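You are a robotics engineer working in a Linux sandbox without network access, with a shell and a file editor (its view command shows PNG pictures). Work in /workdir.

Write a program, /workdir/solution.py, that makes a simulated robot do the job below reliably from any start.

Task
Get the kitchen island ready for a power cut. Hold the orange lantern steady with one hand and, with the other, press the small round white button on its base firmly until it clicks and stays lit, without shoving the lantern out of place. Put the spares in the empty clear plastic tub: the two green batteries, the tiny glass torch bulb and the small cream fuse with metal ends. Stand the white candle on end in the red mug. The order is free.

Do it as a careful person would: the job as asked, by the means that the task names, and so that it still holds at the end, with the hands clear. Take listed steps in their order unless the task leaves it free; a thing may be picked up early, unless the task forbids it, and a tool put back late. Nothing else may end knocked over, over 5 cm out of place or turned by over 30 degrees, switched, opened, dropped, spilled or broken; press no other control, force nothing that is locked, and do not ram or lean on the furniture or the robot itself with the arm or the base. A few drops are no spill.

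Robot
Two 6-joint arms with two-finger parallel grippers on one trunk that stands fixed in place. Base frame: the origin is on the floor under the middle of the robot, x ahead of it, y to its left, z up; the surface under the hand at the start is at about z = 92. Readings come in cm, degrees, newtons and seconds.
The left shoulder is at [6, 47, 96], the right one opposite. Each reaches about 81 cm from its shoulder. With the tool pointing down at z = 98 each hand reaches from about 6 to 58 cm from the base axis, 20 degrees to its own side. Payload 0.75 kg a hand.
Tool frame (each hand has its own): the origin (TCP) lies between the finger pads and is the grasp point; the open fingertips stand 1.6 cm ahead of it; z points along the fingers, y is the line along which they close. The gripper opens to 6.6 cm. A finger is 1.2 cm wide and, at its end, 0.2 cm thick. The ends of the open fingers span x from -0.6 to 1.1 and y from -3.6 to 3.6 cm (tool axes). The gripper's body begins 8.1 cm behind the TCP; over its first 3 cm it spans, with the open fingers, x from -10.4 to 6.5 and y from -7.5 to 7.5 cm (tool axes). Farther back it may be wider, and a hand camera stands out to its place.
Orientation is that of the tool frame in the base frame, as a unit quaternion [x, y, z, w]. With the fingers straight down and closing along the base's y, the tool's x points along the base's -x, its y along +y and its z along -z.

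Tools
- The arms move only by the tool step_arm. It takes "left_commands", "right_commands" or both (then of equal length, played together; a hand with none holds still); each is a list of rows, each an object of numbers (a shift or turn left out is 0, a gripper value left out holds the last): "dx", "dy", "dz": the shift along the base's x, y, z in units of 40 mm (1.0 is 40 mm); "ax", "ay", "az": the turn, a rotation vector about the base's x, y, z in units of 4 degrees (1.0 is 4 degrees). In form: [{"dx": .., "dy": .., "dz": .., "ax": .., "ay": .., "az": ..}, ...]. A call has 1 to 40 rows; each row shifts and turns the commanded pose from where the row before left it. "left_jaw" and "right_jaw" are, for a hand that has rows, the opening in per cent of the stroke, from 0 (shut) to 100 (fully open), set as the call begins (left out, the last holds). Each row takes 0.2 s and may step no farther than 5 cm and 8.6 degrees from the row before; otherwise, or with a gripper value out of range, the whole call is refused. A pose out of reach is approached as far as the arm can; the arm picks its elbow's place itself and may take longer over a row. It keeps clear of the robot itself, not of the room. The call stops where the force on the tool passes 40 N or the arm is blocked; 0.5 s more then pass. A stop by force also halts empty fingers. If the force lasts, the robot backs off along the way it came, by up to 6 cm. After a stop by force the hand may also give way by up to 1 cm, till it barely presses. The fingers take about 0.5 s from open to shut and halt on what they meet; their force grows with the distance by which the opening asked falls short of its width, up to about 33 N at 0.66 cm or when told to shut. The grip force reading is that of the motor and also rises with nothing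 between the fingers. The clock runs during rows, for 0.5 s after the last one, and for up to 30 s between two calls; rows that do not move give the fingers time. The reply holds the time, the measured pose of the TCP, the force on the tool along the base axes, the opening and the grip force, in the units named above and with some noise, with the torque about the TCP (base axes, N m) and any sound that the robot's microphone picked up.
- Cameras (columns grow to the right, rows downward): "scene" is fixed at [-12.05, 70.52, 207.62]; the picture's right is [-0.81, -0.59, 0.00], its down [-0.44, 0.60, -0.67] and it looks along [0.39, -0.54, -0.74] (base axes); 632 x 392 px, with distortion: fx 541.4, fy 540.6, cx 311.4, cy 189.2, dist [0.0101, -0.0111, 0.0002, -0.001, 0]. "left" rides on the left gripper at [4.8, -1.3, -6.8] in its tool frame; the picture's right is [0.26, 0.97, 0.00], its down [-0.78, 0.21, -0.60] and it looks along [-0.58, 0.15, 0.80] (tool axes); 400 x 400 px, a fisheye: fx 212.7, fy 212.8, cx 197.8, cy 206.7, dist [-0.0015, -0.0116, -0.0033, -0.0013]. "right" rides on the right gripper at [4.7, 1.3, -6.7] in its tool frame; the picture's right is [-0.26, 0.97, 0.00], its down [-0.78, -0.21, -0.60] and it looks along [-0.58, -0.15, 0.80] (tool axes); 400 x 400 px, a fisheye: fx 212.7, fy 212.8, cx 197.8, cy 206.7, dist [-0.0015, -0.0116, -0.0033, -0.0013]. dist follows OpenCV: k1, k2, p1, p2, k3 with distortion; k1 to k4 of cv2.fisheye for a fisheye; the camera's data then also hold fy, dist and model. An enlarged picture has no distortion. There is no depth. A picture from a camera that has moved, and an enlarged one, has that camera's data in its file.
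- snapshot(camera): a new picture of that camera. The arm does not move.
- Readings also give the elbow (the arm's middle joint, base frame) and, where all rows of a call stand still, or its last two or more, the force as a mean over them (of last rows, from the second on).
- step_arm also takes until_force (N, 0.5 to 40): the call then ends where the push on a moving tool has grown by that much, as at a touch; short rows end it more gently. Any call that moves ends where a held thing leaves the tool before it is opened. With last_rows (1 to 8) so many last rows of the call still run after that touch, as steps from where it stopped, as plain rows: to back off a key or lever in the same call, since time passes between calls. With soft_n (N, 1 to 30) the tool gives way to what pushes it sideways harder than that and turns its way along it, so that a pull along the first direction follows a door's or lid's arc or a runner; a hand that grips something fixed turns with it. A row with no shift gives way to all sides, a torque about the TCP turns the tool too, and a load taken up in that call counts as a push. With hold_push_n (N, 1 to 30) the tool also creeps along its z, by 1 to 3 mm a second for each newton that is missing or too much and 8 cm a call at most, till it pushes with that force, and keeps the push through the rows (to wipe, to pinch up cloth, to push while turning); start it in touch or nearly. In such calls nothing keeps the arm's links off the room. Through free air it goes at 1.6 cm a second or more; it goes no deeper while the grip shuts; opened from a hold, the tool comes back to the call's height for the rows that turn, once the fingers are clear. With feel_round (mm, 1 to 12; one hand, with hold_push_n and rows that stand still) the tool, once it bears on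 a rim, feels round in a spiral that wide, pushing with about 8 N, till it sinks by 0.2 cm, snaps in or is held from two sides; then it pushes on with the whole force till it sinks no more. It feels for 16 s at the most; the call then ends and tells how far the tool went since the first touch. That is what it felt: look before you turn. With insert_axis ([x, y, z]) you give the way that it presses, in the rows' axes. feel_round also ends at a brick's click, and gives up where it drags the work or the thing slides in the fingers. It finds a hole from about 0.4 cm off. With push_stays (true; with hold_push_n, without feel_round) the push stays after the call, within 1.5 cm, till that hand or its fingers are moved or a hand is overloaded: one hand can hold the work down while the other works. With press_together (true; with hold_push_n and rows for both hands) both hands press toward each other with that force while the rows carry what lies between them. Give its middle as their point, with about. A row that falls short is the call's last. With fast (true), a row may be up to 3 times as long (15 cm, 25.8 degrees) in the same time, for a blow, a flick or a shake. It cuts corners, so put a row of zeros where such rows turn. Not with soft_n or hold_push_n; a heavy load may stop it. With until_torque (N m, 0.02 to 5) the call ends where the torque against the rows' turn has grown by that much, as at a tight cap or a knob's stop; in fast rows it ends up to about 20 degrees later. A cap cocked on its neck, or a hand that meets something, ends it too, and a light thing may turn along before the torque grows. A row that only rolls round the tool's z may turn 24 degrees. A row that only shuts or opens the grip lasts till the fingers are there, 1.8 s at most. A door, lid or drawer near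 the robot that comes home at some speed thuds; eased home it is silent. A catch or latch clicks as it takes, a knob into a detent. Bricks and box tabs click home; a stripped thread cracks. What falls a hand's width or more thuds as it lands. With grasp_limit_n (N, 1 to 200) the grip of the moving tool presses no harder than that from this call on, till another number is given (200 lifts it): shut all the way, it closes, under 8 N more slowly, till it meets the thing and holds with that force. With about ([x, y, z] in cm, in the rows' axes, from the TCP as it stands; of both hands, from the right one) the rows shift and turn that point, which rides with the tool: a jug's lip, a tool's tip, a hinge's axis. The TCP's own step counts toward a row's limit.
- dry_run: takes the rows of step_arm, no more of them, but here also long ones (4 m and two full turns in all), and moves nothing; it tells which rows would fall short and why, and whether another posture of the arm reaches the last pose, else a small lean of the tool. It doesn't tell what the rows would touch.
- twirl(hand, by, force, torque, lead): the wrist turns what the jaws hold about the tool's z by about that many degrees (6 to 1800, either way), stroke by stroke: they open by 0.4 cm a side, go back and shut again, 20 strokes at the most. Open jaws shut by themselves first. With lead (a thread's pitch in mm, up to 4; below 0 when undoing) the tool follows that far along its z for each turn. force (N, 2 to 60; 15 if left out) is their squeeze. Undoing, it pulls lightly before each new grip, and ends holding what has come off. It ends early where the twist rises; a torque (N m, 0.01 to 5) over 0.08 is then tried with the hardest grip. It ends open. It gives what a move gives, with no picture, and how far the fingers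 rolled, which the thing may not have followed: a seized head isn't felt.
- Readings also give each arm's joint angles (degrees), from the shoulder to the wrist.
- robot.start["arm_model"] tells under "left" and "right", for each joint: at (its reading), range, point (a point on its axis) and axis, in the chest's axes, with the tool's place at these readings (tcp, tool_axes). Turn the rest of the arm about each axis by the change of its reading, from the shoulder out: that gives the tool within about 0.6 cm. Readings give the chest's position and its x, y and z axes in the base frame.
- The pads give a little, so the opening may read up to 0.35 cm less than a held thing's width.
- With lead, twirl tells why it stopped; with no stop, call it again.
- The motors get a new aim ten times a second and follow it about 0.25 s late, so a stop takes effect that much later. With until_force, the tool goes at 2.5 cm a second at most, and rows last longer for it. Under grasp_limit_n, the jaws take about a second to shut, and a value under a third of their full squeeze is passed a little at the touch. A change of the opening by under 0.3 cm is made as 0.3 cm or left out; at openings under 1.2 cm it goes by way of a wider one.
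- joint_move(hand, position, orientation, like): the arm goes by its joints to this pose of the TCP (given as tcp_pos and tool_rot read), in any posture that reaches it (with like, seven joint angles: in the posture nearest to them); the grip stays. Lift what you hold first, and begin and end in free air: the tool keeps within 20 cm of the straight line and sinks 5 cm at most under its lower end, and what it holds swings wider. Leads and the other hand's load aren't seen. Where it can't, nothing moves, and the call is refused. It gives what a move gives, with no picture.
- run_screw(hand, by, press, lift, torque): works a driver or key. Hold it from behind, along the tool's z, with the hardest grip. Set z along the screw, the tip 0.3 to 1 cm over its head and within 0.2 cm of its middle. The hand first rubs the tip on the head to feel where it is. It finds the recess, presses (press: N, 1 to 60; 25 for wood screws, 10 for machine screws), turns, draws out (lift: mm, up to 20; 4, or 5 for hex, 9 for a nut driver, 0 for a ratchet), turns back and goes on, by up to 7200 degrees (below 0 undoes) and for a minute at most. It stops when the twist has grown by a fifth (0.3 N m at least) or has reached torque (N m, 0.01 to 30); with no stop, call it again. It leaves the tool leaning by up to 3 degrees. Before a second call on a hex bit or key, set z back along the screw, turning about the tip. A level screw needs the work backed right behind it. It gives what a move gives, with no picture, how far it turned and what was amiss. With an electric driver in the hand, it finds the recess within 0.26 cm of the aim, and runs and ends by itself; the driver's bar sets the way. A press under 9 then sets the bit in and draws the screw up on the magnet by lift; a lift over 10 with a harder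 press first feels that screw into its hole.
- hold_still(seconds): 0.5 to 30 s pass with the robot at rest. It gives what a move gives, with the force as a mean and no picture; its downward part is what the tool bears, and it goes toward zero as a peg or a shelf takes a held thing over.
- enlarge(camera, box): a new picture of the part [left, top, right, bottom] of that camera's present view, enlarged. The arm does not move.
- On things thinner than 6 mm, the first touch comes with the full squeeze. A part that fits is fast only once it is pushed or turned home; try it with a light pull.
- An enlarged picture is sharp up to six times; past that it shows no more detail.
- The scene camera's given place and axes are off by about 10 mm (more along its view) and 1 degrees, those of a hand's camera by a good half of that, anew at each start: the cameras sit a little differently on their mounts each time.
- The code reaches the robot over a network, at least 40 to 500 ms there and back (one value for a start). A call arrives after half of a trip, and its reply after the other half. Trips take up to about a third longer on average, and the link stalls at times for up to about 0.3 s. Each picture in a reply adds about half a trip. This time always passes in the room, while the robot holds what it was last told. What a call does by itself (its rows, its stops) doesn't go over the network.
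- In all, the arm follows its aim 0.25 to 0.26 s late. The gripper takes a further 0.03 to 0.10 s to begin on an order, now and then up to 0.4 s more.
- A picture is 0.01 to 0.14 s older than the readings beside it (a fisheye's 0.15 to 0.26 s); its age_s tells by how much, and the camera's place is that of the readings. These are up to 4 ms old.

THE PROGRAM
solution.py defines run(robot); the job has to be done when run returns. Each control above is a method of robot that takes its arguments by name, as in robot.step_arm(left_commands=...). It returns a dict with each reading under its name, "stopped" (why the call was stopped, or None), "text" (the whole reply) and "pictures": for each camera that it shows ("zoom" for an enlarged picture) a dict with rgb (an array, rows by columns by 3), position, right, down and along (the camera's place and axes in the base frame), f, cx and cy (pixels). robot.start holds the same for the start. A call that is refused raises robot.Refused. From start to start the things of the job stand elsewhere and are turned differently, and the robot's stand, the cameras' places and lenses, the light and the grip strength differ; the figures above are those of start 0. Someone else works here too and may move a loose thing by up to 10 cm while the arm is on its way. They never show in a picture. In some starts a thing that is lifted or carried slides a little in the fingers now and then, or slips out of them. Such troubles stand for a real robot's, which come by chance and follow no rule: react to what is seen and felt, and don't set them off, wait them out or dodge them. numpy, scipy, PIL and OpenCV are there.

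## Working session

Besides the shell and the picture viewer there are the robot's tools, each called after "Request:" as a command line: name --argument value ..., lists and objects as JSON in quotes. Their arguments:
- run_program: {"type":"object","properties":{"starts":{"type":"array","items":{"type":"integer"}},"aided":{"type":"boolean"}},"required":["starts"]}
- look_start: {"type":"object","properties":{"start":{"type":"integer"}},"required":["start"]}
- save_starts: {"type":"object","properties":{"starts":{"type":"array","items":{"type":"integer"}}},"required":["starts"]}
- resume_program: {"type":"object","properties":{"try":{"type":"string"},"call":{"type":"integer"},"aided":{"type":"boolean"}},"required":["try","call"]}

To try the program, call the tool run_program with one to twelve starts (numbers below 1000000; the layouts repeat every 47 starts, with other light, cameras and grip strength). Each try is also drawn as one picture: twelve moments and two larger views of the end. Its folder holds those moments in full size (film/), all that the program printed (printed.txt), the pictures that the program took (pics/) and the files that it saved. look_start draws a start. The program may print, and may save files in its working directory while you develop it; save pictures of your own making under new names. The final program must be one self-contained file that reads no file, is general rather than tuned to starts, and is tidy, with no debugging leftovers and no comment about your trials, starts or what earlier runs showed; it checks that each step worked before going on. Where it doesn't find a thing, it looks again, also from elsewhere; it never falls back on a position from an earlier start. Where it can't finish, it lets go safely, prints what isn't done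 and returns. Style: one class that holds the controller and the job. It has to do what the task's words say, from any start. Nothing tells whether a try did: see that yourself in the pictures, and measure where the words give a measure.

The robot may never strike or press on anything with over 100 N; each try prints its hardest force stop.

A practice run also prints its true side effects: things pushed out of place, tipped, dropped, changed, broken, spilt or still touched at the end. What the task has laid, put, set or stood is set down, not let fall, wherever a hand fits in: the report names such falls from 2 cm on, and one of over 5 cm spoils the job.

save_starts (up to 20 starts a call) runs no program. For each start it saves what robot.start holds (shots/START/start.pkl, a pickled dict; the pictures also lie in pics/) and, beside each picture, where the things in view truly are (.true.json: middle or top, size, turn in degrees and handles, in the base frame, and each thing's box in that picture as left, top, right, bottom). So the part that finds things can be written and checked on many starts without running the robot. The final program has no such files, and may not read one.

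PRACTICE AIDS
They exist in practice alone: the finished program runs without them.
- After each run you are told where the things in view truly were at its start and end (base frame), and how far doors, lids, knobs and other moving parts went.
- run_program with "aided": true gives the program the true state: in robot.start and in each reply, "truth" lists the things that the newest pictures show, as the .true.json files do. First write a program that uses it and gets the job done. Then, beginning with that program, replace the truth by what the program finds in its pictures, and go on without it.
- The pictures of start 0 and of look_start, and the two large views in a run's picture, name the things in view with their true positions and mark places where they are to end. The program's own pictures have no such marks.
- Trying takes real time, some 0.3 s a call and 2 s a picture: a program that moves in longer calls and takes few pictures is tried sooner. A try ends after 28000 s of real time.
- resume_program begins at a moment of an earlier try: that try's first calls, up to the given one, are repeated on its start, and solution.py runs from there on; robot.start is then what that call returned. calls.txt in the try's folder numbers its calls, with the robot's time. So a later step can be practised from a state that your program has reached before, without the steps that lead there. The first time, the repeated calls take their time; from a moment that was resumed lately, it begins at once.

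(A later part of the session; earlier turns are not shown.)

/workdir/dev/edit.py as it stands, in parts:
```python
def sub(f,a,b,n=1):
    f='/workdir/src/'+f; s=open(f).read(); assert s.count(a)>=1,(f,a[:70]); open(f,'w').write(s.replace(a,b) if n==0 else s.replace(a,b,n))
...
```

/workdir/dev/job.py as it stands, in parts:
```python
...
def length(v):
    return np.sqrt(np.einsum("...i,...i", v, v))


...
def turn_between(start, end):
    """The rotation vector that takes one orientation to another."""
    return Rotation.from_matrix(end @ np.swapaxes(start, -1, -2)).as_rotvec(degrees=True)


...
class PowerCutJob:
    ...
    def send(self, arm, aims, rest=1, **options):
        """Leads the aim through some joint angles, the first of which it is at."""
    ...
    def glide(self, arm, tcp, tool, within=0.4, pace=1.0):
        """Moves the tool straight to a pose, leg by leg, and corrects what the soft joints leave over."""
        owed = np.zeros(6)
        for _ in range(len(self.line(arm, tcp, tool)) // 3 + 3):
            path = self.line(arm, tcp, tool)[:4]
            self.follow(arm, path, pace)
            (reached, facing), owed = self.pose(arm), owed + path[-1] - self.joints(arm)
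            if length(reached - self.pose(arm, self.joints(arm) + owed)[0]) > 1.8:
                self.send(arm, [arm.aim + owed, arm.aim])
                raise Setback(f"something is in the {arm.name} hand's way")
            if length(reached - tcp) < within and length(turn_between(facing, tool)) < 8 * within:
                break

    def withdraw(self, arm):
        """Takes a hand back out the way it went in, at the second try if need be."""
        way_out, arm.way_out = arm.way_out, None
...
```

```bash
cd /workdir; PYTHONPATH=dev python3 - <<'E'
from edit import sub
sub('40_ctrl.py', '''            if length(reached - tcp) < within and length(turn_between(facing, tool)) < 8 * within:
                break
''', '''            if length(reached - tcp) < within and length(turn_between(facing, tool)) < 8 * within:
                return
        if self.reply[f"{arm.name}_ft_force"][2] > 14:      # it has come to bear on what is below it
            self.send(arm, [arm.aim + owed, arm.aim])
''')
E
bash dev/build.sh && cp dev/job.py solution.py && python3 -c "import solution" && md5sum solution.py && cat src/80_lantern.py src/90_main.py src/99_run.py
```

```text
b40cd1933192b7cb7295a322b0e547ce  solution.py

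    # -- the lantern

    def plan_press(self, lantern, count=30000, berth=1.0):
        """The cheapest way to hold the lantern, at some pose, with one hand and press its button with the other.

        The other things get a wide berth, as a low hand sees too little of the chart to correct its pose.
        """
        back, *things = self.standing([self.known("lantern")])
        others = [back, MAST] + [widened(solid, berth) for solid in things]
        body, plans = thing_solids(lantern), []
        for presser in self.arms:
            holder = self.other(presser)
            tcp, tool, cost = presses(lantern, self.random, count)
            way, reach = self.reach_costs(presser, tcp, tool, 5 * heading(lantern.yaw - 90), strength=6)
            solids = others + [eased(part, on(lantern, BUTTON)) for part in body]
            cost = self.with_gaps(presser, way, cost + reach, solids, 0, most=count // 6)
            best = cost.argmin()
            if np.isfinite(cost[best]):
                presser_solids = [solid for q in way[[0, -1], best] for solid in arm_solids(presser, q)]
                holds = self.rate_grasps(holder, lantern, others + body + presser_solids,
                                         strength=3, count=count // 3 + 3000, lifting=False)
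                if len(holds.cost):
                    hold = among(holds, holds.cost.argmin())
                    plans.append(SimpleNamespace(presser=presser, tool=tool[best], posture=way[-1, best],
                                                 grasp=hold, cost=cost[best] + hold.cost))
        return cheapest(plans)

    def plan_shift(self, lantern, goal):
        """The cheapest clear way for the lantern to a pose: the poses along it, where it may rest, and its lift.

        It needs no lift for a turn, which can take it a little way too.
        """
        solids = self.standing([lantern]) + [lambda p: p[..., 0] - self.edge + 8]
        shift, swing, plans = goal.centre - lantern.centre, wrap(goal.yaw - lantern.yaw), []
        for swing in (swing, swing - 360 * np.sign(swing))[:1 + (abs(swing) > 100)]:
            share = np.linspace(0, 1, int(max(length(shift), abs(swing) / 6)) + 2)
            centres, yaws = lantern.centre + share[:, None] * shift, lantern.yaw + share * swing
            rooms = {lift: room_for("lantern", centres + 0.8 * lift * UP, about(2, yaws), solids) for lift in (0, 2, 7)}
            needed, slides = min(1.0, rooms[0][0] - 0.2, rooms[0][-1] - 0.2), length(shift) < 0.8 + abs(swing) / 40
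            plans += [SimpleNamespace(centres=centres, yaws=yaws, rests=rooms[0] > needed, lift=lift,
                                      cost=abs(swing) / 90 + 0.8 * length(shift) + 1.5 * lift)
                      for lift in rooms if rooms[lift].min() > needed and (lift or slides)]
        return cheapest(plans)

    def pressing_pose(self, lantern):
        """The pose, as near to its own as may be, at which the lantern can be held and its button reached."""
        plan = self.plan_press(lantern)
        best, least = lantern, plan.cost - 5 + 3 * self.misses if plan else np.inf
        distances = np.r_[np.zeros(40), np.sort(self.random.uniform(1, 22, 1200))]
        yaws = np.r_[np.linspace(0, 360, 40, endpoint=False), self.random.uniform(0, 360, 1200)]
        shifts = distances[:, None] * heading(self.random.uniform(0, 360, len(yaws)))
        centres = (self.lantern_place or lantern).centre + shifts
        reaches = np.array([length(centres + 10 * heading(yaws - 90) - arm.shoulder) for arm in self.arms])
        holds = np.array([length(centres - arm.shoulder) for arm in self.arms[::-1]])
        room = room_for("lantern", centres, about(2, yaws), self.standing([lantern]))
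        likely = (room > 1) & (centres[:, 0] > self.edge + 6.5) & ((reaches < 76) & (holds < 74)).any(0)
        for i in np.flatnonzero(likely):
            if 0.8 * distances[i] + 3 > least:
                break
            goal = make_thing("lantern", centres[i], yaws[i])
            shift = self.plan_shift(lantern, goal)
            plan = shift and shift.cost + 2.5 < least and self.plan_press(goal, 2400, berth=1.6)
            if plan and plan.cost + shift.cost + 1 < least:
                cost = plan.cost + shift.cost + self.toil(lantern, shift)
                best, least = (goal, cost) if cost < least else (best, least)
        return best

    def toil(self, lantern, shift):
        """What the strokes cost that take the lantern all along a way. It is infinite if the arms cannot do so."""
        first, total = 0, 0.0
        while first < len(shift.yaws) - 1:
            stroke = cheapest(self.plan_stroke(arm, lantern, shift, first) for arm in self.arms)
            if stroke is None or total > 15:
                return np.inf
            first, total = stroke.last, total + 0.15 * stroke.cost * (stroke.last - first)
        return total

    def plan_stroke(self, arm, lantern, shift, first=0):
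        """The grasp with which an arm takes the lantern farthest and most easily along its way, from a step on."""
        solids, count = self.solids(arm, [lantern]), len(shift.yaws)
        start = make_thing("lantern", shift.centres[first], shift.yaws[first])
        grasp = self.rate_grasps(arm, start, solids + thing_solids(start), count=2500)
        q, going = grasp.way[:, 0], np.arange(len(grasp.cost))
        strain, costs = np.zeros(len(going)), np.full((count, len(going)), np.inf)
        for step in range(first, count):
            facing = about(2, shift.yaws[step])
            tcp, tool = shift.centres[step] + grasp.tcp[going] @ facing.T, facing @ grasp.tool[going]
            lifted, down, away = (self.solve(arm, tcp + offset, tool, np.sign(q[:, 4]))
                                  for offset in (shift.lift * UP, 0, grasp.back[going] @ facing.T))
            able = (comfort(arm, lifted) > 0) & (lifted[:, 2] - arm.crook > 34) & (np.abs(lifted - q).max(1) < 25)
            able[able] = self.gap(arm, lifted[able], solids, GRIPS["lantern"][1]) > 1.5
            strain[going] = np.maximum(strain[going], np.exp((62 + 25 * (shift.lift > 0) - lifted[:, 2]) / 12))
            if shift.rests[step] and step > first:
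                ends = going[able & (np.minimum(comfort(arm, down), comfort(arm, away)) > 0)]
                costs[step, ends] = (5 + grasp.cost + 6 * grasp.tool[:, 2, 1] ** 2 + strain)[ends] / (step - first)
            q, going = lifted[able], going[able]
        costs[-1] *= 0.7
        if not np.isfinite(costs).any():
            return None
        last, best = np.unravel_index(costs.argmin(), costs.shape)
        return SimpleNamespace(arm=arm, grasp=among(grasp, best), last=last, cost=costs[last, best])

    def follow_lantern(self, lantern, views):
        """Corrects the lantern's pose by some views, and tells whether they show how it is turned."""
        fits = [settle(settle(lantern, views, 1.5, self.random), views, 0.5, self.random),
                self.detect("lantern", views, lantern.centre, without=[lantern])]
        found = max(filter(None, fits), key=lambda fit: fit.score + 0.1 * turn_shows(fit, views))
        lantern.score, sure = found.score, turn_shows(found, views)
        if found.score > ENOUGH["lantern"]:
            lantern.centre, lantern.yaw = found.centre, found.yaw if sure or len(views) > 1 else lantern.yaw
        return sure

    def see_lantern(self):
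        """Finds the lantern's pose by the scene camera and, while that is in doubt, by the hands' cameras too."""
        lantern = self.obtain("lantern")
        views = [self.overview(lantern)]
        sure = self.follow_lantern(lantern, views)
        for arm in sorted(self.arms, key=lambda arm: -length(arm.shoulder - views[0].position)):
            if not sure:
                views += filter(None, [self.look_from_afar(arm, lantern.centre + 15 * UP, [lantern])])
                sure = self.follow_lantern(lantern, views)
                self.park(arm)
        return lantern

    def take_handle(self, arm, lantern, grasp):
        """Grips the lantern's handle, and gives the lantern's pose as that hand sees it."""
        planned = lantern.centre
        self.approach(arm, lantern, grasp)
        self.follow_lantern(lantern, [self.overview(lantern)])
        if length(lantern.centre - planned) > 1.5:
            raise Setback("the lantern has been moved")
        seen = settle(lantern, [self.glance(arm)], 0.5, self.random, free_height=True)
        if max(lantern.score, 1.4 * seen.score) < ENOUGH["lantern"]:
            raise Setback("the lantern does not show where it was")
        if length(seen.centre - lantern.centre) > 1.3:
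            seen = lantern
        self.lantern_place = self.lantern_place or make_thing("lantern", lantern.centre, lantern.yaw)
        self.close_in(arm, seen, grasp)
        self.grip(arm, lantern, grasp)
        return seen

    def plan_leg(self, lantern, goal):
        """A way toward a pose and its first stroke, or None. Where need be, it ends short of the pose or beside it."""
        back, turning = lantern.centre - goal.centre, abs(wrap(goal.yaw - lantern.yaw)) > 10
        misses = np.linspace(0, 1, 12)[:, None] * (back + self.random.normal(0, 1.5, (12, 3)) * [1, 1, 0])
        shifts = filter(None, [self.plan_shift(lantern, make_thing("lantern", goal.centre + miss, goal.yaw))
                               for miss in misses if turning or length(miss) < length(back) - 1])
        for shift in sorted(shifts, key=lambda shift: shift.cost + 4 * length(shift.centres[-1] - goal.centre)):
            stroke = cheapest(self.plan_stroke(arm, lantern, shift) for arm in self.arms)
            if stroke:
                return shift, stroke
        return None

    def move_lantern(self, lantern, goal, within):
        """Brings the lantern by its handle to about some cm from a pose, in as many strokes as it takes."""
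        for strokes in range(8):
            apart, askew = length(goal.centre - lantern.centre), abs(wrap(goal.yaw - lantern.yaw))
            if apart < within + 0.15 * strokes and askew < 10 + strokes:
                return
            leg = self.plan_leg(lantern, goal)
            if leg is None and apart < 3 and askew < 18:
                return
            if leg is None:
                raise Setback("there is no way to move the lantern")
            self.stroke(lantern, *leg)
            self.see_lantern()
        raise Setback("the lantern does not come to its place")

    def stroke(self, lantern, shift, stroke):
        """Takes up most of the lantern's weight, moves it some steps along its way and lets go of it."""
        arm, steps = stroke.arm, slice(stroke.last + 1)
        lever = about(2, self.take_handle(arm, lantern, stroke.grasp).yaw) @ stroke.grasp.tcp
        (tcp, tool), turns = self.pose(arm), about(2, shift.yaws[steps] - shift.yaws[0])
        tcps = tcp - lever + turns @ lever + shift.centres[steps] - shift.centres[0] + shift.lift * UP
        self.bear(arm, RELIEF * UP, self.joints(arm))
        if shift.lift:
            self.glide(arm, tcps[0], tool, pace=0.4)
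        self.follow(arm, self.solve(arm, tcps, turns @ tool, self.branch(arm))[1:], pace=0.4 if shift.lift else 0.9)
        if shift.lift:
            self.glide(arm, tcps[-1] + (1.2 - shift.lift) * UP, turns[-1] @ tool, within=0.3, pace=0.4)
        self.check_grip(arm)
        self.let_go_of_handle(arm)
        self.park(arm)

    def let_go_of_handle(self, arm):
        """Rests the lantern on the worktop where it is and takes the hand away."""
        grasp, (tcp, tool) = arm.held.grasp, self.pose(arm)
        rest = np.r_[tcp[:2], self.pose(arm, arm.held.posture)[0][2]]
        if tcp[2] > rest[2] + 0.3:
            self.follow(arm, self.line(arm, rest, tool), pace=0.4)
        self.bear(arm, np.zeros(3), self.joints(arm))
        tcp, tool = self.pose(arm)
        arm.way_out = tcp + tool @ grasp.tool.T @ grasp.back, tool
        self.release(arm, GRIPS["lantern"][1])
        self.withdraw(arm)

    def find_button(self, arm, lantern, tool):
        """Brings a shut hand close before the button, locating that from two views on the way."""
        button, views = make_thing("button", lantern.centre, lantern.yaw), []
        inward = heading(lantern.yaw + 90)
        for back, spread in ((2.2, 0.9), (1.5, 0.5)):
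            views.append(self.glance(arm))
            button = settle(button, views, spread, self.random, free_height=True)
            if button.score < ENOUGH["button"]:
                raise Setback("the button does not show")
            tcp = on(button, BUTTON) - touch_points(tool, inward)
            arm.way_out = tcp - 5 * inward, tool
            self.glide(arm, tcp - back * inward, tool, within=0.25)
        return tcp, inward

    def push_button(self, arm, tcp, inward):
        """Feeds a fingertip forward until the button clicks, presses it home and eases off again."""
        tool, holder = self.pose(arm)[1], self.other(arm)
        for back in (1.0, 0.5):
            self.follow(arm, self.line(arm, tcp - back * inward, tool), pace=0.5)
        pushed, gained, deepest, steps = 0.0, 1.0, 1.4, 30
        while steps and (self.clicked or pushed < 24):
            q, (here, facing) = self.joints(arm), self.pose(arm)
            depth = (here - tcp) @ inward
            aside = here - tcp - depth * inward
            if length(aside) > 0.8 or depth > deepest:
                break
            goal = here - 0.4 * aside + 0.2 * (gained > 0.06) * inward
            step = wrap(self.solve(arm, goal, facing, self.branch(arm)) - q)
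            if gained <= 0.06:
                step, pushed = step + joint_torques(arm, q, 2 * inward) / STIFFNESS, pushed + 2
            if pushed > 10 and not self.clicked:
                self.bear(holder, holder.burden - 2 * UP, holder.held.posture)
            self.shift_aim(arm, arm.aim + step)
            gained, steps = (self.pose(arm)[0] - here) @ inward, steps - 1
            if self.clicked:
                deepest, steps = min(deepest, depth + gained + 0.3), min(steps, 4)
        self.shift_aim(arm, self.aim_for(arm, self.joints(arm)))

    def light_lantern(self):
        """Holds the lantern down by its handle and presses its button with the other hand."""
        if self.clicked:
            return
        lantern = self.see_lantern()
        self.move_lantern(lantern, self.pressing_pose(lantern), within=1.6)
        plan = self.plan_press(lantern)
        if plan is None:
            raise Setback("the hands cannot reach both handle and button")
        presser, holder = plan.presser, self.other(plan.presser)
        self.set_jaw(presser, 0)
        self.take_handle(holder, lantern, plan.grasp)
        self.misses += 1
        self.travel(presser, plan.posture)
        self.bear(holder, -12 * UP, holder.held.posture)
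        self.push_button(presser, *self.find_button(presser, lantern, plan.tool))
        self.withdraw(presser)
        self.let_go_of_handle(holder)
        if not self.clicked:
            raise Setback("the button did not click")

    def restore_lantern(self):
        """Puts the lantern back as it stood, if it had to be turned or moved."""
        if self.lantern_place:
            self.move_lantern(self.see_lantern(), self.lantern_place, within=1.0)

    # -- the job as a whole

    def recover(self):
        """Brings the hands clear of the things and the empty ones to rest, and looks for things that have moved."""
        self.call("hold_still", seconds=1.0)
        for arm in sorted(self.arms, key=lambda arm: arm.held is not None):
            self.check_grip(arm)
            if self.holds_lantern(arm):
                self.let_go_of_handle(arm)
            self.withdraw(arm)
        for arm in self.arms:
            self.park(arm)
        self.review()

    def attempt(self, step, *arguments, tries=10):
        """Carries out a step, afresh after each setback, and tells whether it worked."""
        for _ in range(tries):
            try:
                if self.things:
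                    self.recover()
                step(*arguments)
                return True
            except Exception as trouble:
                self.report(trouble)
        return False

    def report(self, trouble):
        print(f"Setback: {trouble}.")

    def run(self):
        """Does the whole job, comes back once to the steps that failed, and prints what is not done."""
        steps = {"put the fuse in the tub": (self.deliver, "fuse", "tub"),
                 "put the bulb in the tub": (self.deliver, "bulb", "tub"),
                 "put one battery in the tub": (self.deliver, "battery", "tub"),
                 "put the other battery in the tub": (self.deliver, "battery", "tub", 2),
                 "stand the candle in the mug": (self.deliver, "candle", "mug"),
                 "light the lantern": (self.light_lantern,)}
        undone = list(steps)
        if self.attempt(self.survey, tries=3):
            for name in 2 * undone:
                if name in undone and self.attempt(*steps[name]):
                    undone.remove(name)
                elif name in undone and not self.attempt(self.unload):
                    break
            if not self.attempt(self.restore_lantern, tries=12):
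                undone.append("put the lantern back as it stood")
            for kind in ("tub", "mug"):
                if not self.attempt(self.inspect, kind, tries=3):
                    undone.append(f"keep the things in the {kind}")
            if not self.attempt(self.unload, tries=12):
                undone.append("clear the hands")
        print("Not done: " + "; ".join(undone) + "." if undone else "The job is done.")


def run(robot):
    PowerCutJob(robot).run()
```

Request:
run_program --starts '[20046,20047,20048,20049,20050,20051,20052,20053,20054,20055,20056,20057]'

```text
start 20046: the program ran to its end; ended at 646 s after 265 calls; force stops 0; side effects: none; picture: runs/058_start20046/film.png
truly, at the start (base frame, cm): wind-up lantern middle [48.2, -18.6, 105.4], turned 106.0 degrees; lantern switch middle [54.3, -16.8, 96.5], slid to -0.0 (shut 0.0, open 0.4); torch battery middle [33.8, 1.3, 95.0], turned 75.0 degrees; food tub middle [49.8, 0.3, 95.5], turned 119.0 degrees; torch battery middle [45.3, 24.6, 95.0], turned 26.0 degrees; torch bulb middle [38.6, 6.3, 92.6], turned 142.0 degrees; cartridge fuse middle [32.5, -9.3, 92.7], turned 89.0 degrees; household candle middle [37.0, -22.2, 93.0], turned -175.0 degrees; red mug middle [43.9, -49.1, 96.5], turned 180.0 degrees; lantern crank middle [45.7, -10.0, 95.5], turned to 0.0 degrees (shut 0.0, open 360.0); sugar cane stick middle [59.2, 38.0, 93.4], turned -176.0 degrees; sugar cane stick middle [62.8, 38.0, 93.4], turned -4.0 degrees; juice glass middle [63.0, -15.0, 96.8], turned 90.0 degrees; juice glass middle [65.0, 60.0, 96.8], turned 90.0 degrees
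truly, at the end (base frame, cm): wind-up lantern middle [47.6, -18.4, 105.4], turned 107.0 degrees; lantern switch middle [53.7, -16.5, 96.5], slid to -0.0 (shut 0.0, open 0.4); torch battery middle [53.3, -2.4, 95.4], turned 83.0 degrees; food tub middle [50.2, -0.2, 95.5], turned 118.0 degrees; torch battery middle [48.0, -1.6, 95.4], turned 12.0 degrees; torch bulb middle [52.1, 0.7, 93.0], turned 44.0 degrees; cartridge fuse middle [48.8, 1.6, 93.1], turned 118.0 degrees; household candle middle [46.0, -49.0, 100.6], turned -155.0 degrees; red mug middle [43.9, -49.1, 96.5], turned 180.0 degrees; sugar cane stick middle [59.2, 38.0, 93.4], turned -176.0 degrees
truly, parts that move: lantern switch slides from 0 (shut) to 4 (open) mm: -0 at the start, -0 to 4 on the way, -0 at the end; lantern crank turns from 0 (shut) to 360 (open) degrees: 0 at the start, -0.2 to 0 on the way, -0.2 at the end; island bowl cupboard left drawer slides from 0 (shut) to 300 (open) mm: 0 at the start, 0 to 0 on the way, 0 at the end; cane mill crank turns from 0 (shut) to 360 (open) degrees: -0 at the start, -0 to -0 on the way, -0 at the end; island bowl cupboard right drawer slides from 0 (shut) to 300 (open) mm: 0 at the start, 0 to 0 on the way, 0 at the end; island gadget cupboard left drawer slides from 0 (shut) to 300 (open) mm: 0 at the start, 0 to 0 on the way, 0 at the end; citrus press lever turns from 0 (shut) to 80 (open) degrees: -0 at the start, -0 to -0 on the way, -0 at the end
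The job is done.

start 20047: the program ran to its end; ended at 408 s after 239 calls; force stops 0; side effects: none; picture: runs/058_start20047/film.png
truly, at the start (base frame, cm): wind-up lantern middle [46.8, -8.3, 105.4], turned -148.0 degrees; lantern switch middle [43.4, -2.9, 96.5], slid to -0.0 (shut 0.0, open 0.4); torch battery middle [38.5, 13.6, 95.0], turned -134.0 degrees; food tub middle [52.3, 14.1, 95.5], turned -97.0 degrees; torch battery middle [45.1, 34.2, 95.0], turned 65.0 degrees; torch bulb middle [50.6, 3.0, 92.6], turned -1.0 degrees; cartridge fuse middle [32.8, 26.3, 92.7], turned 177.0 degrees; household candle middle [33.4, -16.8, 93.0], turned -169.0 degrees; red mug middle [43.8, -41.4, 96.5], turned -23.0 degrees; sugar cane stick middle [59.2, 48.0, 93.4], turned -176.0 degrees; sugar cane stick middle [62.8, 48.0, 93.4], turned -4.0 degrees; lantern crank middle [39.3, -13.1, 95.5], turned to 0.0 degrees (shut 0.0, open 360.0); juice glass middle [62.0, 30.0, 96.8], turned 90.0 degrees; juice glass middle [62.0, -28.0, 96.8], turned 90.0 degrees; sugar cane stick middle [66.8, 48.0, 93.4], turned -4.0 degrees; fried plantain piece middle [67.6, -48.4, 93.9], turned 90.0 degrees
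truly, at the end (base frame, cm): wind-up lantern middle [46.9, -8.4, 105.4], turned -149.0 degrees; lantern switch middle [43.6, -3.0, 96.5], slid to -0.0 (shut 0.0, open 0.4); torch battery middle [55.0, 13.2, 95.4], turned -173.0 degrees; food tub middle [52.4, 14.0, 95.5], turned -97.0 degrees; torch battery middle [50.7, 15.2, 95.4], turned -47.0 degrees; torch bulb middle [54.4, 16.4, 93.0], turned 0.0 degrees; cartridge fuse middle [52.9, 10.7, 93.1], turned 82.0 degrees; household candle middle [42.2, -40.6, 100.6], turned -152.0 degrees; red mug middle [43.8, -41.4, 96.5], turned -23.0 degrees; sugar cane stick middle [59.2, 48.0, 93.4], turned -176.0 degrees; lantern crank middle [39.3, -13.0, 95.5], turned to -0.0 degrees (shut 0.0, open 360.0)
truly, parts that move: lantern switch slides from 0 (shut) to 4 (open) mm: -0 at the start, -0 to 4 on the way, -0 at the end; lantern crank turns from 0 (shut) to 360 (open) degrees: 0 at the start, 0 to 0 on the way, -0 at the end; island gadget cupboard right drawer slides from 0 (shut) to 300 (open) mm: 0 at the start, 0 to 0 on the way, 0 at the end; island bowl cupboard left drawer slides from 0 (shut) to 300 (open) mm: 0 at the start, 0 to 0 on the way, 0 at the end; cane mill crank turns from 0 (shut) to 360 (open) degrees: -0 at the start, -0 to -0 on the way, -0 at the end; island gadget cupboard left drawer slides from 0 (shut) to 300 (open) mm: 0 at the start, 0 to 0 on the way, 0 at the end; island bowl cupboard right drawer slides from 0 (shut) to 300 (open) mm: 0 at the start, 0 to 0 on the way, 0 at the end
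The job is done.

start 20048: the program ran to its end; ended at 788 s after 347 calls; force stops 0; side effects: none; picture: runs/058_start20048/film.png
truly, at the start (base frame, cm): wind-up lantern middle [52.1, -21.4, 105.4], turned 98.0 degrees; lantern switch middle [58.4, -20.5, 96.5], slid to -0.0 (shut 0.0, open 0.4); torch battery middle [40.1, 7.0, 95.0], turned 87.0 degrees; food tub middle [55.4, -1.2, 95.5], turned -19.0 degrees; torch battery middle [48.8, 31.9, 95.0], turned 83.0 degrees; torch bulb middle [41.4, -4.5, 92.6], turned -72.0 degrees; cartridge fuse middle [50.2, 9.6, 92.7], turned -103.0 degrees; household candle middle [38.8, -35.3, 93.0], turned 165.0 degrees; red mug middle [50.2, -36.5, 96.5], turned -153.0 degrees; lantern crank middle [50.8, -12.6, 95.5], turned to 0.0 degrees (shut 0.0, open 360.0); sugar cane stick middle [64.2, 43.0, 93.4], turned -175.0 degrees
truly, at the end (base frame, cm): wind-up lantern middle [51.1, -21.3, 105.4], turned 94.0 degrees; lantern switch middle [57.4, -20.9, 96.5], slid to -0.0 (shut 0.0, open 0.4); torch battery middle [55.2, -0.1, 95.4], turned 126.0 degrees; food tub middle [55.3, -1.2, 95.5], turned -19.0 degrees; torch battery middle [51.5, -3.1, 95.4], turned 21.0 degrees; cartridge fuse middle [55.7, -4.5, 93.1], turned -125.0 degrees; household candle middle [51.8, -35.8, 100.6], turned -98.0 degrees; red mug middle [50.2, -36.5, 96.5], turned -153.0 degrees
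truly, parts that move: lantern switch slides from 0 (shut) to 4 (open) mm: -0 at the start, -0 to 4 on the way, -0 at the end; lantern crank turns from 0 (shut) to 360 (open) degrees: 0 at the start, 0 to 0.2 on the way, 0.2 at the end; island bowl cupboard left drawer slides from 0 (shut) to 300 (open) mm: 0 at the start, 0 to 0 on the way, 0 at the end; cane mill crank turns from 0 (shut) to 360 (open) degrees: -0 at the start, -0 to -0 on the way, -0 at the end; island bowl cupboard right drawer slides from 0 (shut) to 300 (open) mm: 0 at the start, 0 to 0 on the way, 0 at the end; island gadget cupboard left drawer slides from 0 (shut) to 300 (open) mm: 0 at the start, 0 to 0 on the way, 0 at the end; island gadget cupboard right drawer slides from 0 (shut) to 300 (open) mm: 0 at the start, 0 to 0 on the way, 0 at the end
Setback: the bulb does not show where it was.
Setback: the bulb does not come to rest at the right height.
Setback: the battery does not come to rest at the right height.
Setback: the candle has slipped out of the right hand.
The job is done.

start 20049: the program ran to its end; ended at 714 s after 435 calls; force stops 0; side effects: food tub tipped; food tub was pushed out of place; picture: runs/058_start20049/film.png
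truly, at the start (base frame, cm): wind-up lantern middle [53.0, -18.4, 105.4], turned 172.0 degrees; lantern switch middle [53.9, -12.1, 96.5], slid to -0.0 (shut 0.0, open 0.4); torch battery middle [43.8, 28.9, 95.0], turned -108.0 degrees; food tub middle [53.2, 3.9, 95.5], turned 101.0 degrees; torch battery middle [58.4, 31.1, 95.0], turned 34.0 degrees; torch bulb middle [40.3, 4.1, 92.6], turned -173.0 degrees; cartridge fuse middle [37.9, 11.7, 92.7], turned 164.0 degrees; household candle middle [39.9, -34.9, 93.0], turned -37.0 degrees; red mug middle [56.4, -33.7, 96.5], turned 106.0 degrees; sugar cane stick middle [64.2, 43.0, 93.4], turned -175.0 degrees
truly, at the end (base frame, cm): wind-up lantern middle [53.0, -18.4, 105.4], turned 172.0 degrees; lantern switch middle [53.8, -12.2, 96.5], slid to -0.0 (shut 0.0, open 0.4); food tub middle [58.6, 29.5, 97.7], turned 64.0 degrees; household candle middle [56.9, -36.2, 100.6], turned -28.0 degrees; red mug middle [56.4, -33.7, 96.5], turned 106.0 degrees; lantern crank middle [44.1, -17.2, 95.5], turned to -0.1 degrees (shut 0.0, open 360.0)
truly, parts that move: lantern switch slides from 0 (shut) to 4 (open) mm: -0 at the start, -0 to 4 on the way, -0 at the end; lantern crank turns from 0 (shut) to 360 (open) degrees: 0 at the start, -0.1 to 0 on the way, -0.1 at the end; island bowl cupboard left drawer slides from 0 (shut) to 300 (open) mm: 0 at the start, 0 to 0 on the way, 0 at the end; cane mill crank turns from 0 (shut) to 360 (open) degrees: -0 at the start, -0 to -0 on the way, -0 at the end; island bowl cupboard right drawer slides from 0 (shut) to 300 (open) mm: 0 at the start, 0 to 0 on the way, 0 at the end; island gadget cupboard left drawer slides from 0 (shut) to 300 (open) mm: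 0 at the start, 0 to 0 on the way, 0 at the end; island gadget cupboard right drawer slides from 0 (shut) to 300 (open) mm: 0 at the start, 0 to 0 on the way, 0 at the end
Setback: the tub does not show where it was.
Setback: no tub is to be seen.
Setback: no tub is to be seen.
Setback: no tub is to be seen.
Setback: no tub is to be seen.
Setback: no tub is to be seen.
Setback: no tub is to be seen.
Setback: no tub is to be seen.
Setback: no tub is to be seen.
Setback: no tub is to be seen.
Setback: something is in the left hand's way.
Setback: something is in the left hand's way.
Setback: no tub is to be seen.
Setback: no tub is to be seen.
Setback: no tub is to be seen.
Setback: no tub is to be seen.
Setback: no tub is to be seen.
Setback: no tub is to be seen.
Setback: no tub is to be seen.
Setback: no tub is to be seen.
Setback: no tub is to be seen.
Setback: no tub is to be seen.
Setback: no tub is to be seen.
Setback: no tub is to be seen.
Setback: no tub is to be seen.
Not done: put the other battery in the tub; keep the things in the tub.

start 20050: the program ran to its end; ended at 422 s after 247 calls; force stops 0; side effects: none; picture: runs/058_start20050/film.png
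truly, at the start (base frame, cm): wind-up lantern middle [48.6, -10.5, 105.4], turned -177.0 degrees; lantern switch middle [48.3, -4.2, 96.5], slid to -0.0 (shut 0.0, open 0.4); torch battery middle [36.9, 39.1, 95.0], turned -169.0 degrees; food tub middle [49.7, 20.5, 95.5], turned -177.0 degrees; torch battery middle [54.0, 31.2, 95.0], turned -139.0 degrees; torch bulb middle [47.1, 11.2, 92.6], turned -51.0 degrees; cartridge fuse middle [31.4, 24.4, 92.7], turned -152.0 degrees; household candle middle [34.2, -6.7, 93.0], turned 164.0 degrees; red mug middle [44.9, -33.2, 96.5], turned 9.0 degrees; lantern crank middle [39.7, -10.9, 95.5], turned to 0.0 degrees (shut 0.0, open 360.0); island gadget cupboard right drawer middle [46.8, -51.7, 76.8], slid to 0.0 (shut 0.0, open 30.0); fried plantain piece middle [67.6, -38.4, 93.9], turned 90.0 degrees
truly, at the end (base frame, cm): wind-up lantern middle [48.6, -10.6, 105.4], turned -177.0 degrees; lantern switch middle [48.3, -4.2, 96.5], slid to -0.0 (shut 0.0, open 0.4); torch battery middle [49.2, 20.9, 95.4], turned -179.0 degrees; food tub middle [49.8, 20.4, 95.5], turned -177.0 degrees; torch battery middle [52.9, 20.8, 95.4], turned -103.0 degrees; torch bulb middle [53.7, 17.5, 93.0], turned -90.0 degrees; cartridge fuse middle [49.4, 17.6, 93.1], turned 72.0 degrees; household candle middle [43.7, -34.1, 100.6], turned -128.0 degrees; red mug middle [44.9, -33.2, 96.5], turned 8.0 degrees; juice glass middle [62.0, 40.0, 96.8], turned 90.0 degrees
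truly, parts that move: lantern switch slides from 0 (shut) to 4 (open) mm: -0 at the start, -0 to 4 on the way, -0 at the end; lantern crank turns from 0 (shut) to 360 (open) degrees: 0 at the start, 0 to 0 on the way, 0 at the end; island gadget cupboard right drawer slides from 0 (shut) to 300 (open) mm: 0 at the start, 0 to 0 on the way, 0 at the end; island bowl cupboard right drawer slides from 0 (shut) to 300 (open) mm: 0 at the start, 0 to 0 on the way, 0 at the end; island gadget cupboard left drawer slides from 0 (shut) to 300 (open) mm: 0 at the start, 0 to 0 on the way, 0 at the end
The job is done.

start 20051: the program ran to its end; ended at 431 s after 245 calls; force stops 0; side effects: none; picture: runs/058_start20051/film.png
truly, at the start (base frame, cm): wind-up lantern middle [62.1, -1.6, 105.4], turned -35.0 degrees; lantern switch middle [58.4, -6.8, 96.5], slid to -0.0 (shut 0.0, open 0.4); torch battery middle [60.5, 31.7, 95.0], turned -155.0 degrees; food tub middle [65.0, 19.8, 95.5], turned -89.0 degrees; torch battery middle [54.2, 30.9, 95.0], turned -57.0 degrees; torch bulb middle [46.4, 17.7, 92.6], turned -55.0 degrees; cartridge fuse middle [47.4, 10.0, 92.7], turned 64.0 degrees; household candle middle [52.2, -24.9, 93.0], turned 20.0 degrees; red mug middle [58.8, -43.6, 96.5], turned -72.0 degrees
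truly, at the end (base frame, cm): wind-up lantern middle [62.0, -1.5, 105.4], turned -35.0 degrees; lantern switch middle [58.4, -6.7, 96.5], slid to -0.0 (shut 0.0, open 0.4); torch battery middle [65.5, 21.9, 95.4], turned -152.0 degrees; food tub middle [64.7, 20.2, 95.5], turned -92.0 degrees; torch battery middle [61.5, 21.7, 95.4], turned -74.0 degrees; torch bulb middle [68.1, 19.7, 93.0], turned -89.0 degrees; cartridge fuse middle [65.1, 17.8, 93.1], turned 73.0 degrees; household candle middle [58.0, -41.8, 100.6], turned -11.0 degrees; red mug middle [58.8, -43.6, 96.5], turned -72.0 degrees
truly, parts that move: lantern switch slides from 0 (shut) to 4 (open) mm: -0 at the start, -0 to 4 on the way, -0 at the end; island bowl cupboard right drawer slides from 0 (shut) to 300 (open) mm: 0 at the start, 0 to 0 on the way, 0 at the end; lantern crank turns from 0 (shut) to 360 (open) degrees: 0 at the start, -0.1 to 0 on the way, -0.1 at the end; island gadget cupboard right drawer slides from 0 (shut) to 300 (open) mm: 0 at the start, 0 to 0 on the way, 0 at the end; island gadget cupboard left drawer slides from 0 (shut) to 300 (open) mm: 0 at the start, 0 to 0 on the way, 0 at the end
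The job is done.

start 20052: the program ran to its end; ended at 562 s after 279 calls; force stops 0; side effects: none; picture: runs/058_start20052/film.png
truly, at the start (base frame, cm): wind-up lantern middle [48.8, -20.5, 105.4], turned 146.0 degrees; lantern switch middle [52.3, -15.2, 96.5], slid to -0.0 (shut 0.0, open 0.4); torch battery middle [44.0, 34.4, 95.0], turned 81.0 degrees; food tub middle [51.3, 9.1, 95.5], turned -15.0 degrees; torch battery middle [47.3, 25.1, 95.0], turned 71.0 degrees; torch bulb middle [33.3, 18.4, 92.6], turned 113.0 degrees; cartridge fuse middle [40.8, 8.7, 92.7], turned -12.0 degrees; household candle middle [37.3, -16.3, 93.0], turned 174.0 degrees; red mug middle [52.5, -44.3, 96.5], turned 102.0 degrees; sugar cane stick middle [59.2, 48.0, 93.4], turned -176.0 degrees; sugar cane stick middle [62.8, 48.0, 93.4], turned -4.0 degrees; juice glass middle [62.0, 30.0, 96.8], turned 90.0 degrees; sugar cane stick middle [66.8, 48.0, 93.4], turned -4.0 degrees
truly, at the end (base frame, cm): wind-up lantern middle [48.7, -20.2, 105.4], turned 145.0 degrees; lantern switch middle [52.3, -15.0, 96.5], slid to -0.0 (shut 0.0, open 0.4); torch battery middle [54.2, 10.2, 95.4], turned -10.0 degrees; food tub middle [51.7, 9.0, 95.5], turned -14.0 degrees; torch battery middle [50.1, 10.2, 95.4], turned 38.0 degrees; cartridge fuse middle [52.9, 5.4, 93.1], turned 66.0 degrees; household candle middle [53.1, -46.5, 100.6], turned -120.0 degrees; red mug middle [52.5, -44.3, 96.5], turned 102.0 degrees; lantern crank middle [41.4, -15.2, 95.5], turned to 0.1 degrees (shut 0.0, open 360.0)
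truly, parts that move: lantern switch slides from 0 (shut) to 4 (open) mm: -0 at the start, -0 to 4 on the way, -0 at the end; lantern crank turns from 0 (shut) to 360 (open) degrees: 0 at the start, 0 to 0.1 on the way, 0.1 at the end; island bowl cupboard left drawer slides from 0 (shut) to 300 (open) mm: 0 at the start, 0 to 0 on the way, 0 at the end; cane mill crank turns from 0 (shut) to 360 (open) degrees: -0 at the start, -0 to -0 on the way, -0 at the end; island bowl cupboard right drawer slides from 0 (shut) to 300 (open) mm: 0 at the start, 0 to 0 on the way, 0 at the end; island gadget cupboard left drawer slides from 0 (shut) to 300 (open) mm: 0 at the start, 0 to 0 on the way, 0 at the end; island gadget cupboard right drawer slides from 0 (shut) to 300 (open) mm: 0 at the start, 0 to 0 on the way, 0 at the end
The job is done.

start 20053: the program ran to its end; ended at 580 s after 325 calls; force stops 0; side effects: none; picture: runs/058_start20053/film.png
truly, at the start (base frame, cm): wind-up lantern middle [56.4, -5.0, 105.4], turned -174.0 degrees; lantern switch middle [55.7, 1.3, 96.5], slid to -0.0 (shut 0.0, open 0.4); torch battery middle [40.4, 18.9, 95.0], turned 153.0 degrees; food tub middle [53.7, 9.9, 95.5], turned 11.0 degrees; torch battery middle [59.6, 22.9, 95.0], turned 133.0 degrees; torch bulb middle [43.9, 3.3, 92.6], turned -73.0 degrees; cartridge fuse middle [37.7, 32.1, 92.7], turned -153.0 degrees; household candle middle [41.2, -13.9, 93.0], turned -60.0 degrees; red mug middle [48.9, -33.5, 96.5], turned 54.0 degrees; lantern crank middle [47.6, -5.9, 95.5], turned to 0.0 degrees (shut 0.0, open 360.0)
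truly, at the end (base frame, cm): wind-up lantern middle [56.3, -4.8, 105.4], turned -172.0 degrees; lantern switch middle [55.4, 1.5, 96.5], slid to -0.0 (shut 0.0, open 0.4); torch battery middle [51.3, 10.8, 95.9], turned 122.0 degrees; food tub middle [54.0, 10.0, 95.5], turned 10.0 degrees; torch battery middle [57.0, 12.1, 95.4], turned 85.0 degrees; torch bulb middle [55.5, 6.8, 93.0], turned -98.0 degrees; cartridge fuse middle [58.4, 8.2, 93.1], turned 14.0 degrees; household candle middle [48.0, -35.7, 100.6], turned -147.0 degrees; red mug middle [48.9, -33.5, 96.5], turned 54.0 degrees
truly, parts that move: lantern switch slides from 0 (shut) to 4 (open) mm: -0 at the start, -0 to 4 on the way, -0 at the end; lantern crank turns from 0 (shut) to 360 (open) degrees: 0 at the start, -0.1 to 0 on the way, -0.1 at the end; cane mill crank turns from 0 (shut) to 360 (open) degrees: -0 at the start, -0 to -0 on the way, -0 at the end; island gadget cupboard left drawer slides from 0 (shut) to 300 (open) mm: 0 at the start, 0 to 0 on the way, 0 at the end; island bowl cupboard right drawer slides from 0 (shut) to 300 (open) mm: 0 at the start, 0 to 0 on the way, 0 at the end; citrus press lever turns from 0 (shut) to 80 (open) degrees: -0 at the start, -0 to -0 on the way, -0 at the end
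Setback: the battery does not show where it was.
Setback: the right arm cannot move straight there.
The job is done.

start 20054: the program ran to its end; ended at 529 s after 239 calls; force stops 0; side effects: none; picture: runs/058_start20054/film.png
truly, at the start (base frame, cm): wind-up lantern middle [47.6, -2.1, 105.4], turned 24.0 degrees; lantern switch middle [50.2, -7.9, 96.5], slid to -0.0 (shut 0.0, open 0.4); torch battery middle [36.3, 18.9, 95.0], turned 4.0 degrees; food tub middle [55.9, 15.7, 95.5], turned 32.0 degrees; torch battery middle [52.5, 44.1, 95.0], turned -65.0 degrees; torch bulb middle [36.8, 4.2, 92.6], turned -47.0 degrees; cartridge fuse middle [37.0, 12.7, 92.7], turned 135.0 degrees; household candle middle [36.9, -17.2, 93.0], turned -3.0 degrees; red mug middle [49.3, -34.3, 96.5], turned -69.0 degrees; lantern crank middle [55.7, 1.5, 95.5], turned to 0.0 degrees (shut 0.0, open 360.0)
truly, at the end (base frame, cm): wind-up lantern middle [47.5, -2.0, 105.4], turned 24.0 degrees; lantern switch middle [50.1, -7.8, 96.5], slid to -0.0 (shut 0.0, open 0.4); torch battery middle [57.4, 18.2, 95.4], turned -2.0 degrees; food tub middle [55.8, 15.9, 95.5], turned 31.0 degrees; torch battery middle [53.5, 16.9, 95.4], turned -83.0 degrees; torch bulb middle [59.3, 16.6, 93.0], turned -66.0 degrees; cartridge fuse middle [56.0, 13.4, 93.1], turned 98.0 degrees; household candle middle [48.9, -32.4, 100.6], turned -148.0 degrees; red mug middle [49.3, -34.3, 96.5], turned -69.0 degrees
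truly, parts that move: lantern switch slides from 0 (shut) to 4 (open) mm: -0 at the start, -0 to 4 on the way, -0 at the end; lantern crank turns from 0 (shut) to 360 (open) degrees: 0 at the start, 0 to 0 on the way, -0 at the end; island bowl cupboard right drawer slides from 0 (shut) to 300 (open) mm: 0 at the start, 0 to 0 on the way, 0 at the end; island gadget cupboard right drawer slides from 0 (shut) to 300 (open) mm: 0 at the start, 0 to 0 on the way, 0 at the end; island gadget cupboard left drawer slides from 0 (shut) to 300 (open) mm: 0 at the start, 0 to 0 on the way, 0 at the end; island bowl cupboard left drawer slides from 0 (shut) to 300 (open) mm: 0 at the start, 0 to 0 on the way, 0 at the end
The job is done.

start 20055: the program ran to its end; ended at 592 s after 294 calls; force stops 0; side effects: none; picture: runs/058_start20055/film.png
truly, at the start (base frame, cm): wind-up lantern middle [56.3, -4.3, 105.4], turned -174.0 degrees; lantern switch middle [55.6, 2.0, 96.5], slid to -0.0 (shut 0.0, open 0.4); torch battery middle [56.7, 30.1, 95.0], turned -179.0 degrees; food tub middle [55.2, 20.4, 95.5], turned 179.0 degrees; torch battery middle [42.3, 38.8, 95.0], turned -2.0 degrees; torch bulb middle [38.5, 14.5, 92.6], turned -45.0 degrees; cartridge fuse middle [45.0, 20.4, 92.7], turned -26.0 degrees; household candle middle [36.6, -3.4, 93.0], turned 179.0 degrees; red mug middle [54.6, -19.8, 96.5], turned -87.0 degrees; lantern crank middle [47.5, -5.2, 95.5], turned to 0.0 degrees (shut 0.0, open 360.0); island gadget cupboard right drawer middle [51.8, -51.7, 76.8], slid to 0.0 (shut 0.0, open 30.0)
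truly, at the end (base frame, cm): wind-up lantern middle [55.9, -4.1, 105.4], turned -174.0 degrees; lantern switch middle [55.2, 2.2, 96.5], slid to -0.0 (shut 0.0, open 0.4); torch battery middle [57.9, 21.2, 95.4], turned -113.0 degrees; food tub middle [55.3, 20.2, 95.5], turned 179.0 degrees; torch battery middle [52.6, 20.8, 95.4], turned -79.0 degrees; torch bulb middle [58.9, 17.8, 93.0], turned -99.0 degrees; cartridge fuse middle [54.1, 16.9, 93.1], turned -115.0 degrees; household candle middle [54.0, -18.4, 100.6], turned -98.0 degrees; red mug middle [54.6, -19.8, 96.5], turned -87.0 degrees
truly, parts that move: lantern switch slides from 0 (shut) to 4 (open) mm: -0 at the start, -0 to 4 on the way, -0 at the end; lantern crank turns from 0 (shut) to 360 (open) degrees: 0 at the start, 0 to 0.1 on the way, 0.1 at the end; island gadget cupboard right drawer slides from 0 (shut) to 300 (open) mm: 0 at the start, 0 to 0 on the way, 0 at the end; island bowl cupboard right drawer slides from 0 (shut) to 300 (open) mm: 0 at the start, 0 to 0 on the way, 0 at the end; island gadget cupboard left drawer slides from 0 (shut) to 300 (open) mm: 0 at the start, 0 to 0 on the way, 0 at the end; citrus press lever turns from 0 (shut) to 80 (open) degrees: -0 at the start, -0 to -0 on the way, -0 at the end
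The job is done.

start 20056: the program ran to its end; ended at 711 s after 332 calls; force stops 0; side effects: none; picture: runs/058_start20056/film.png
truly, at the start (base frame, cm): wind-up lantern middle [58.1, -14.0, 105.4], turned 5.0 degrees; lantern switch middle [58.6, -20.3, 96.5], slid to -0.0 (shut 0.0, open 0.4); torch battery middle [53.8, 41.9, 95.0], turned -46.0 degrees; food tub middle [50.2, 29.3, 95.5], turned -5.0 degrees; torch battery middle [61.1, 44.4, 95.0], turned 86.0 degrees; torch bulb middle [52.4, 8.8, 92.6], turned -121.0 degrees; cartridge fuse middle [42.3, 17.2, 92.7], turned -6.0 degrees; household candle middle [44.6, -20.1, 93.0], turned 144.0 degrees; red mug middle [56.6, -37.1, 96.5], turned -91.0 degrees
truly, at the end (base frame, cm): wind-up lantern middle [58.1, -14.6, 105.4], turned 2.0 degrees; lantern switch middle [58.3, -20.9, 96.5], slid to -0.0 (shut 0.0, open 0.4); torch battery middle [49.0, 29.5, 95.4], turned -91.0 degrees; food tub middle [50.3, 29.5, 95.5], turned -5.0 degrees; torch battery middle [53.3, 29.5, 95.4], turned 69.0 degrees; torch bulb middle [54.3, 32.8, 93.0], turned -95.0 degrees; cartridge fuse middle [48.5, 32.2, 93.1], turned -62.0 degrees; household candle middle [56.8, -34.2, 100.6], turned -119.0 degrees; red mug middle [56.6, -37.1, 96.5], turned -91.0 degrees
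truly, parts that move: lantern switch slides from 0 (shut) to 4 (open) mm: -0 at the start, -0 to 4 on the way, -0 at the end; island bowl cupboard right drawer slides from 0 (shut) to 300 (open) mm: 0 at the start, 0 to 0 on the way, 0 at the end; lantern crank turns from 0 (shut) to 360 (open) degrees: 0 at the start, -0.1 to 0 on the way, -0.1 at the end; island gadget cupboard right drawer slides from 0 (shut) to 300 (open) mm: 0 at the start, 0 to 0 on the way, 0 at the end; island gadget cupboard left drawer slides from 0 (shut) to 300 (open) mm: 0 at the start, 0 to 0 on the way, 0 at the end
Setback: the bulb does not show where it was.
The job is done.

start 20057: the program ran to its end; ended at 582 s after 315 calls; force stops 0; side effects: none; picture: runs/058_start20057/film.png
truly, at the start (base frame, cm): wind-up lantern middle [49.2, 0.2, 105.4], turned 172.0 degrees; lantern switch middle [50.1, 6.5, 96.5], slid to -0.0 (shut 0.0, open 0.4); torch battery middle [50.3, 30.3, 95.0], turned -35.0 degrees; food tub middle [50.1, 16.4, 95.5], turned 175.0 degrees; torch battery middle [46.0, 46.4, 95.0], turned -17.0 degrees; torch bulb middle [35.0, 27.4, 92.6], turned 174.0 degrees; cartridge fuse middle [33.7, 21.8, 92.7], turned -69.0 degrees; household candle middle [33.5, -3.1, 93.0], turned 14.0 degrees; red mug middle [44.2, -29.8, 96.5], turned 33.0 degrees; lantern crank middle [40.4, 1.5, 95.5], turned to 0.0 degrees (shut 0.0, open 360.0); island gadget cupboard right drawer middle [46.8, -51.7, 76.8], slid to 0.0 (shut 0.0, open 30.0); fried plantain piece middle [67.6, -38.4, 93.9], turned 90.0 degrees
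truly, at the end (base frame, cm): wind-up lantern middle [49.0, -0.2, 105.4], turned 169.0 degrees; lantern switch middle [50.2, 6.1, 96.5], slid to -0.0 (shut 0.0, open 0.4); torch battery middle [49.0, 17.8, 95.4], turned -96.0 degrees; food tub middle [50.3, 16.4, 95.5], turned 174.0 degrees; torch battery middle [53.8, 17.2, 95.4], turned -102.0 degrees; torch bulb middle [53.2, 14.2, 93.0], turned 117.0 degrees; cartridge fuse middle [49.3, 14.4, 93.1], turned -102.0 degrees; household candle middle [42.5, -29.8, 100.6], turned 10.0 degrees; red mug middle [44.2, -29.8, 96.5], turned 33.0 degrees; juice glass middle [62.0, 40.0, 96.8], turned 90.0 degrees
truly, parts that move: lantern switch slides from 0 (shut) to 4 (open) mm: -0 at the start, -0 to 4 on the way, -0 at the end; lantern crank turns from 0 (shut) to 360 (open) degrees: 0 at the start, -1.1 to 0 on the way, -1.1 at the end; island gadget cupboard right drawer slides from 0 (shut) to 300 (open) mm: 0 at the start, 0 to 0 on the way, 0 at the end; island gadget cupboard left drawer slides from 0 (shut) to 300 (open) mm: 0 at the start, 0 to 0 on the way, 0 at the end; island bowl cupboard right drawer slides from 0 (shut) to 300 (open) mm: 0 at the start, 0 to 0 on the way, 0 at the end; citrus press lever turns from 0 (shut) to 80 (open) degrees: -0 at the start, -0 to -0 on the way, -0 at the end
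Setback: the bulb does not show where it was.
Setback: the candle does not come to rest at the right height.
The job is done.
```

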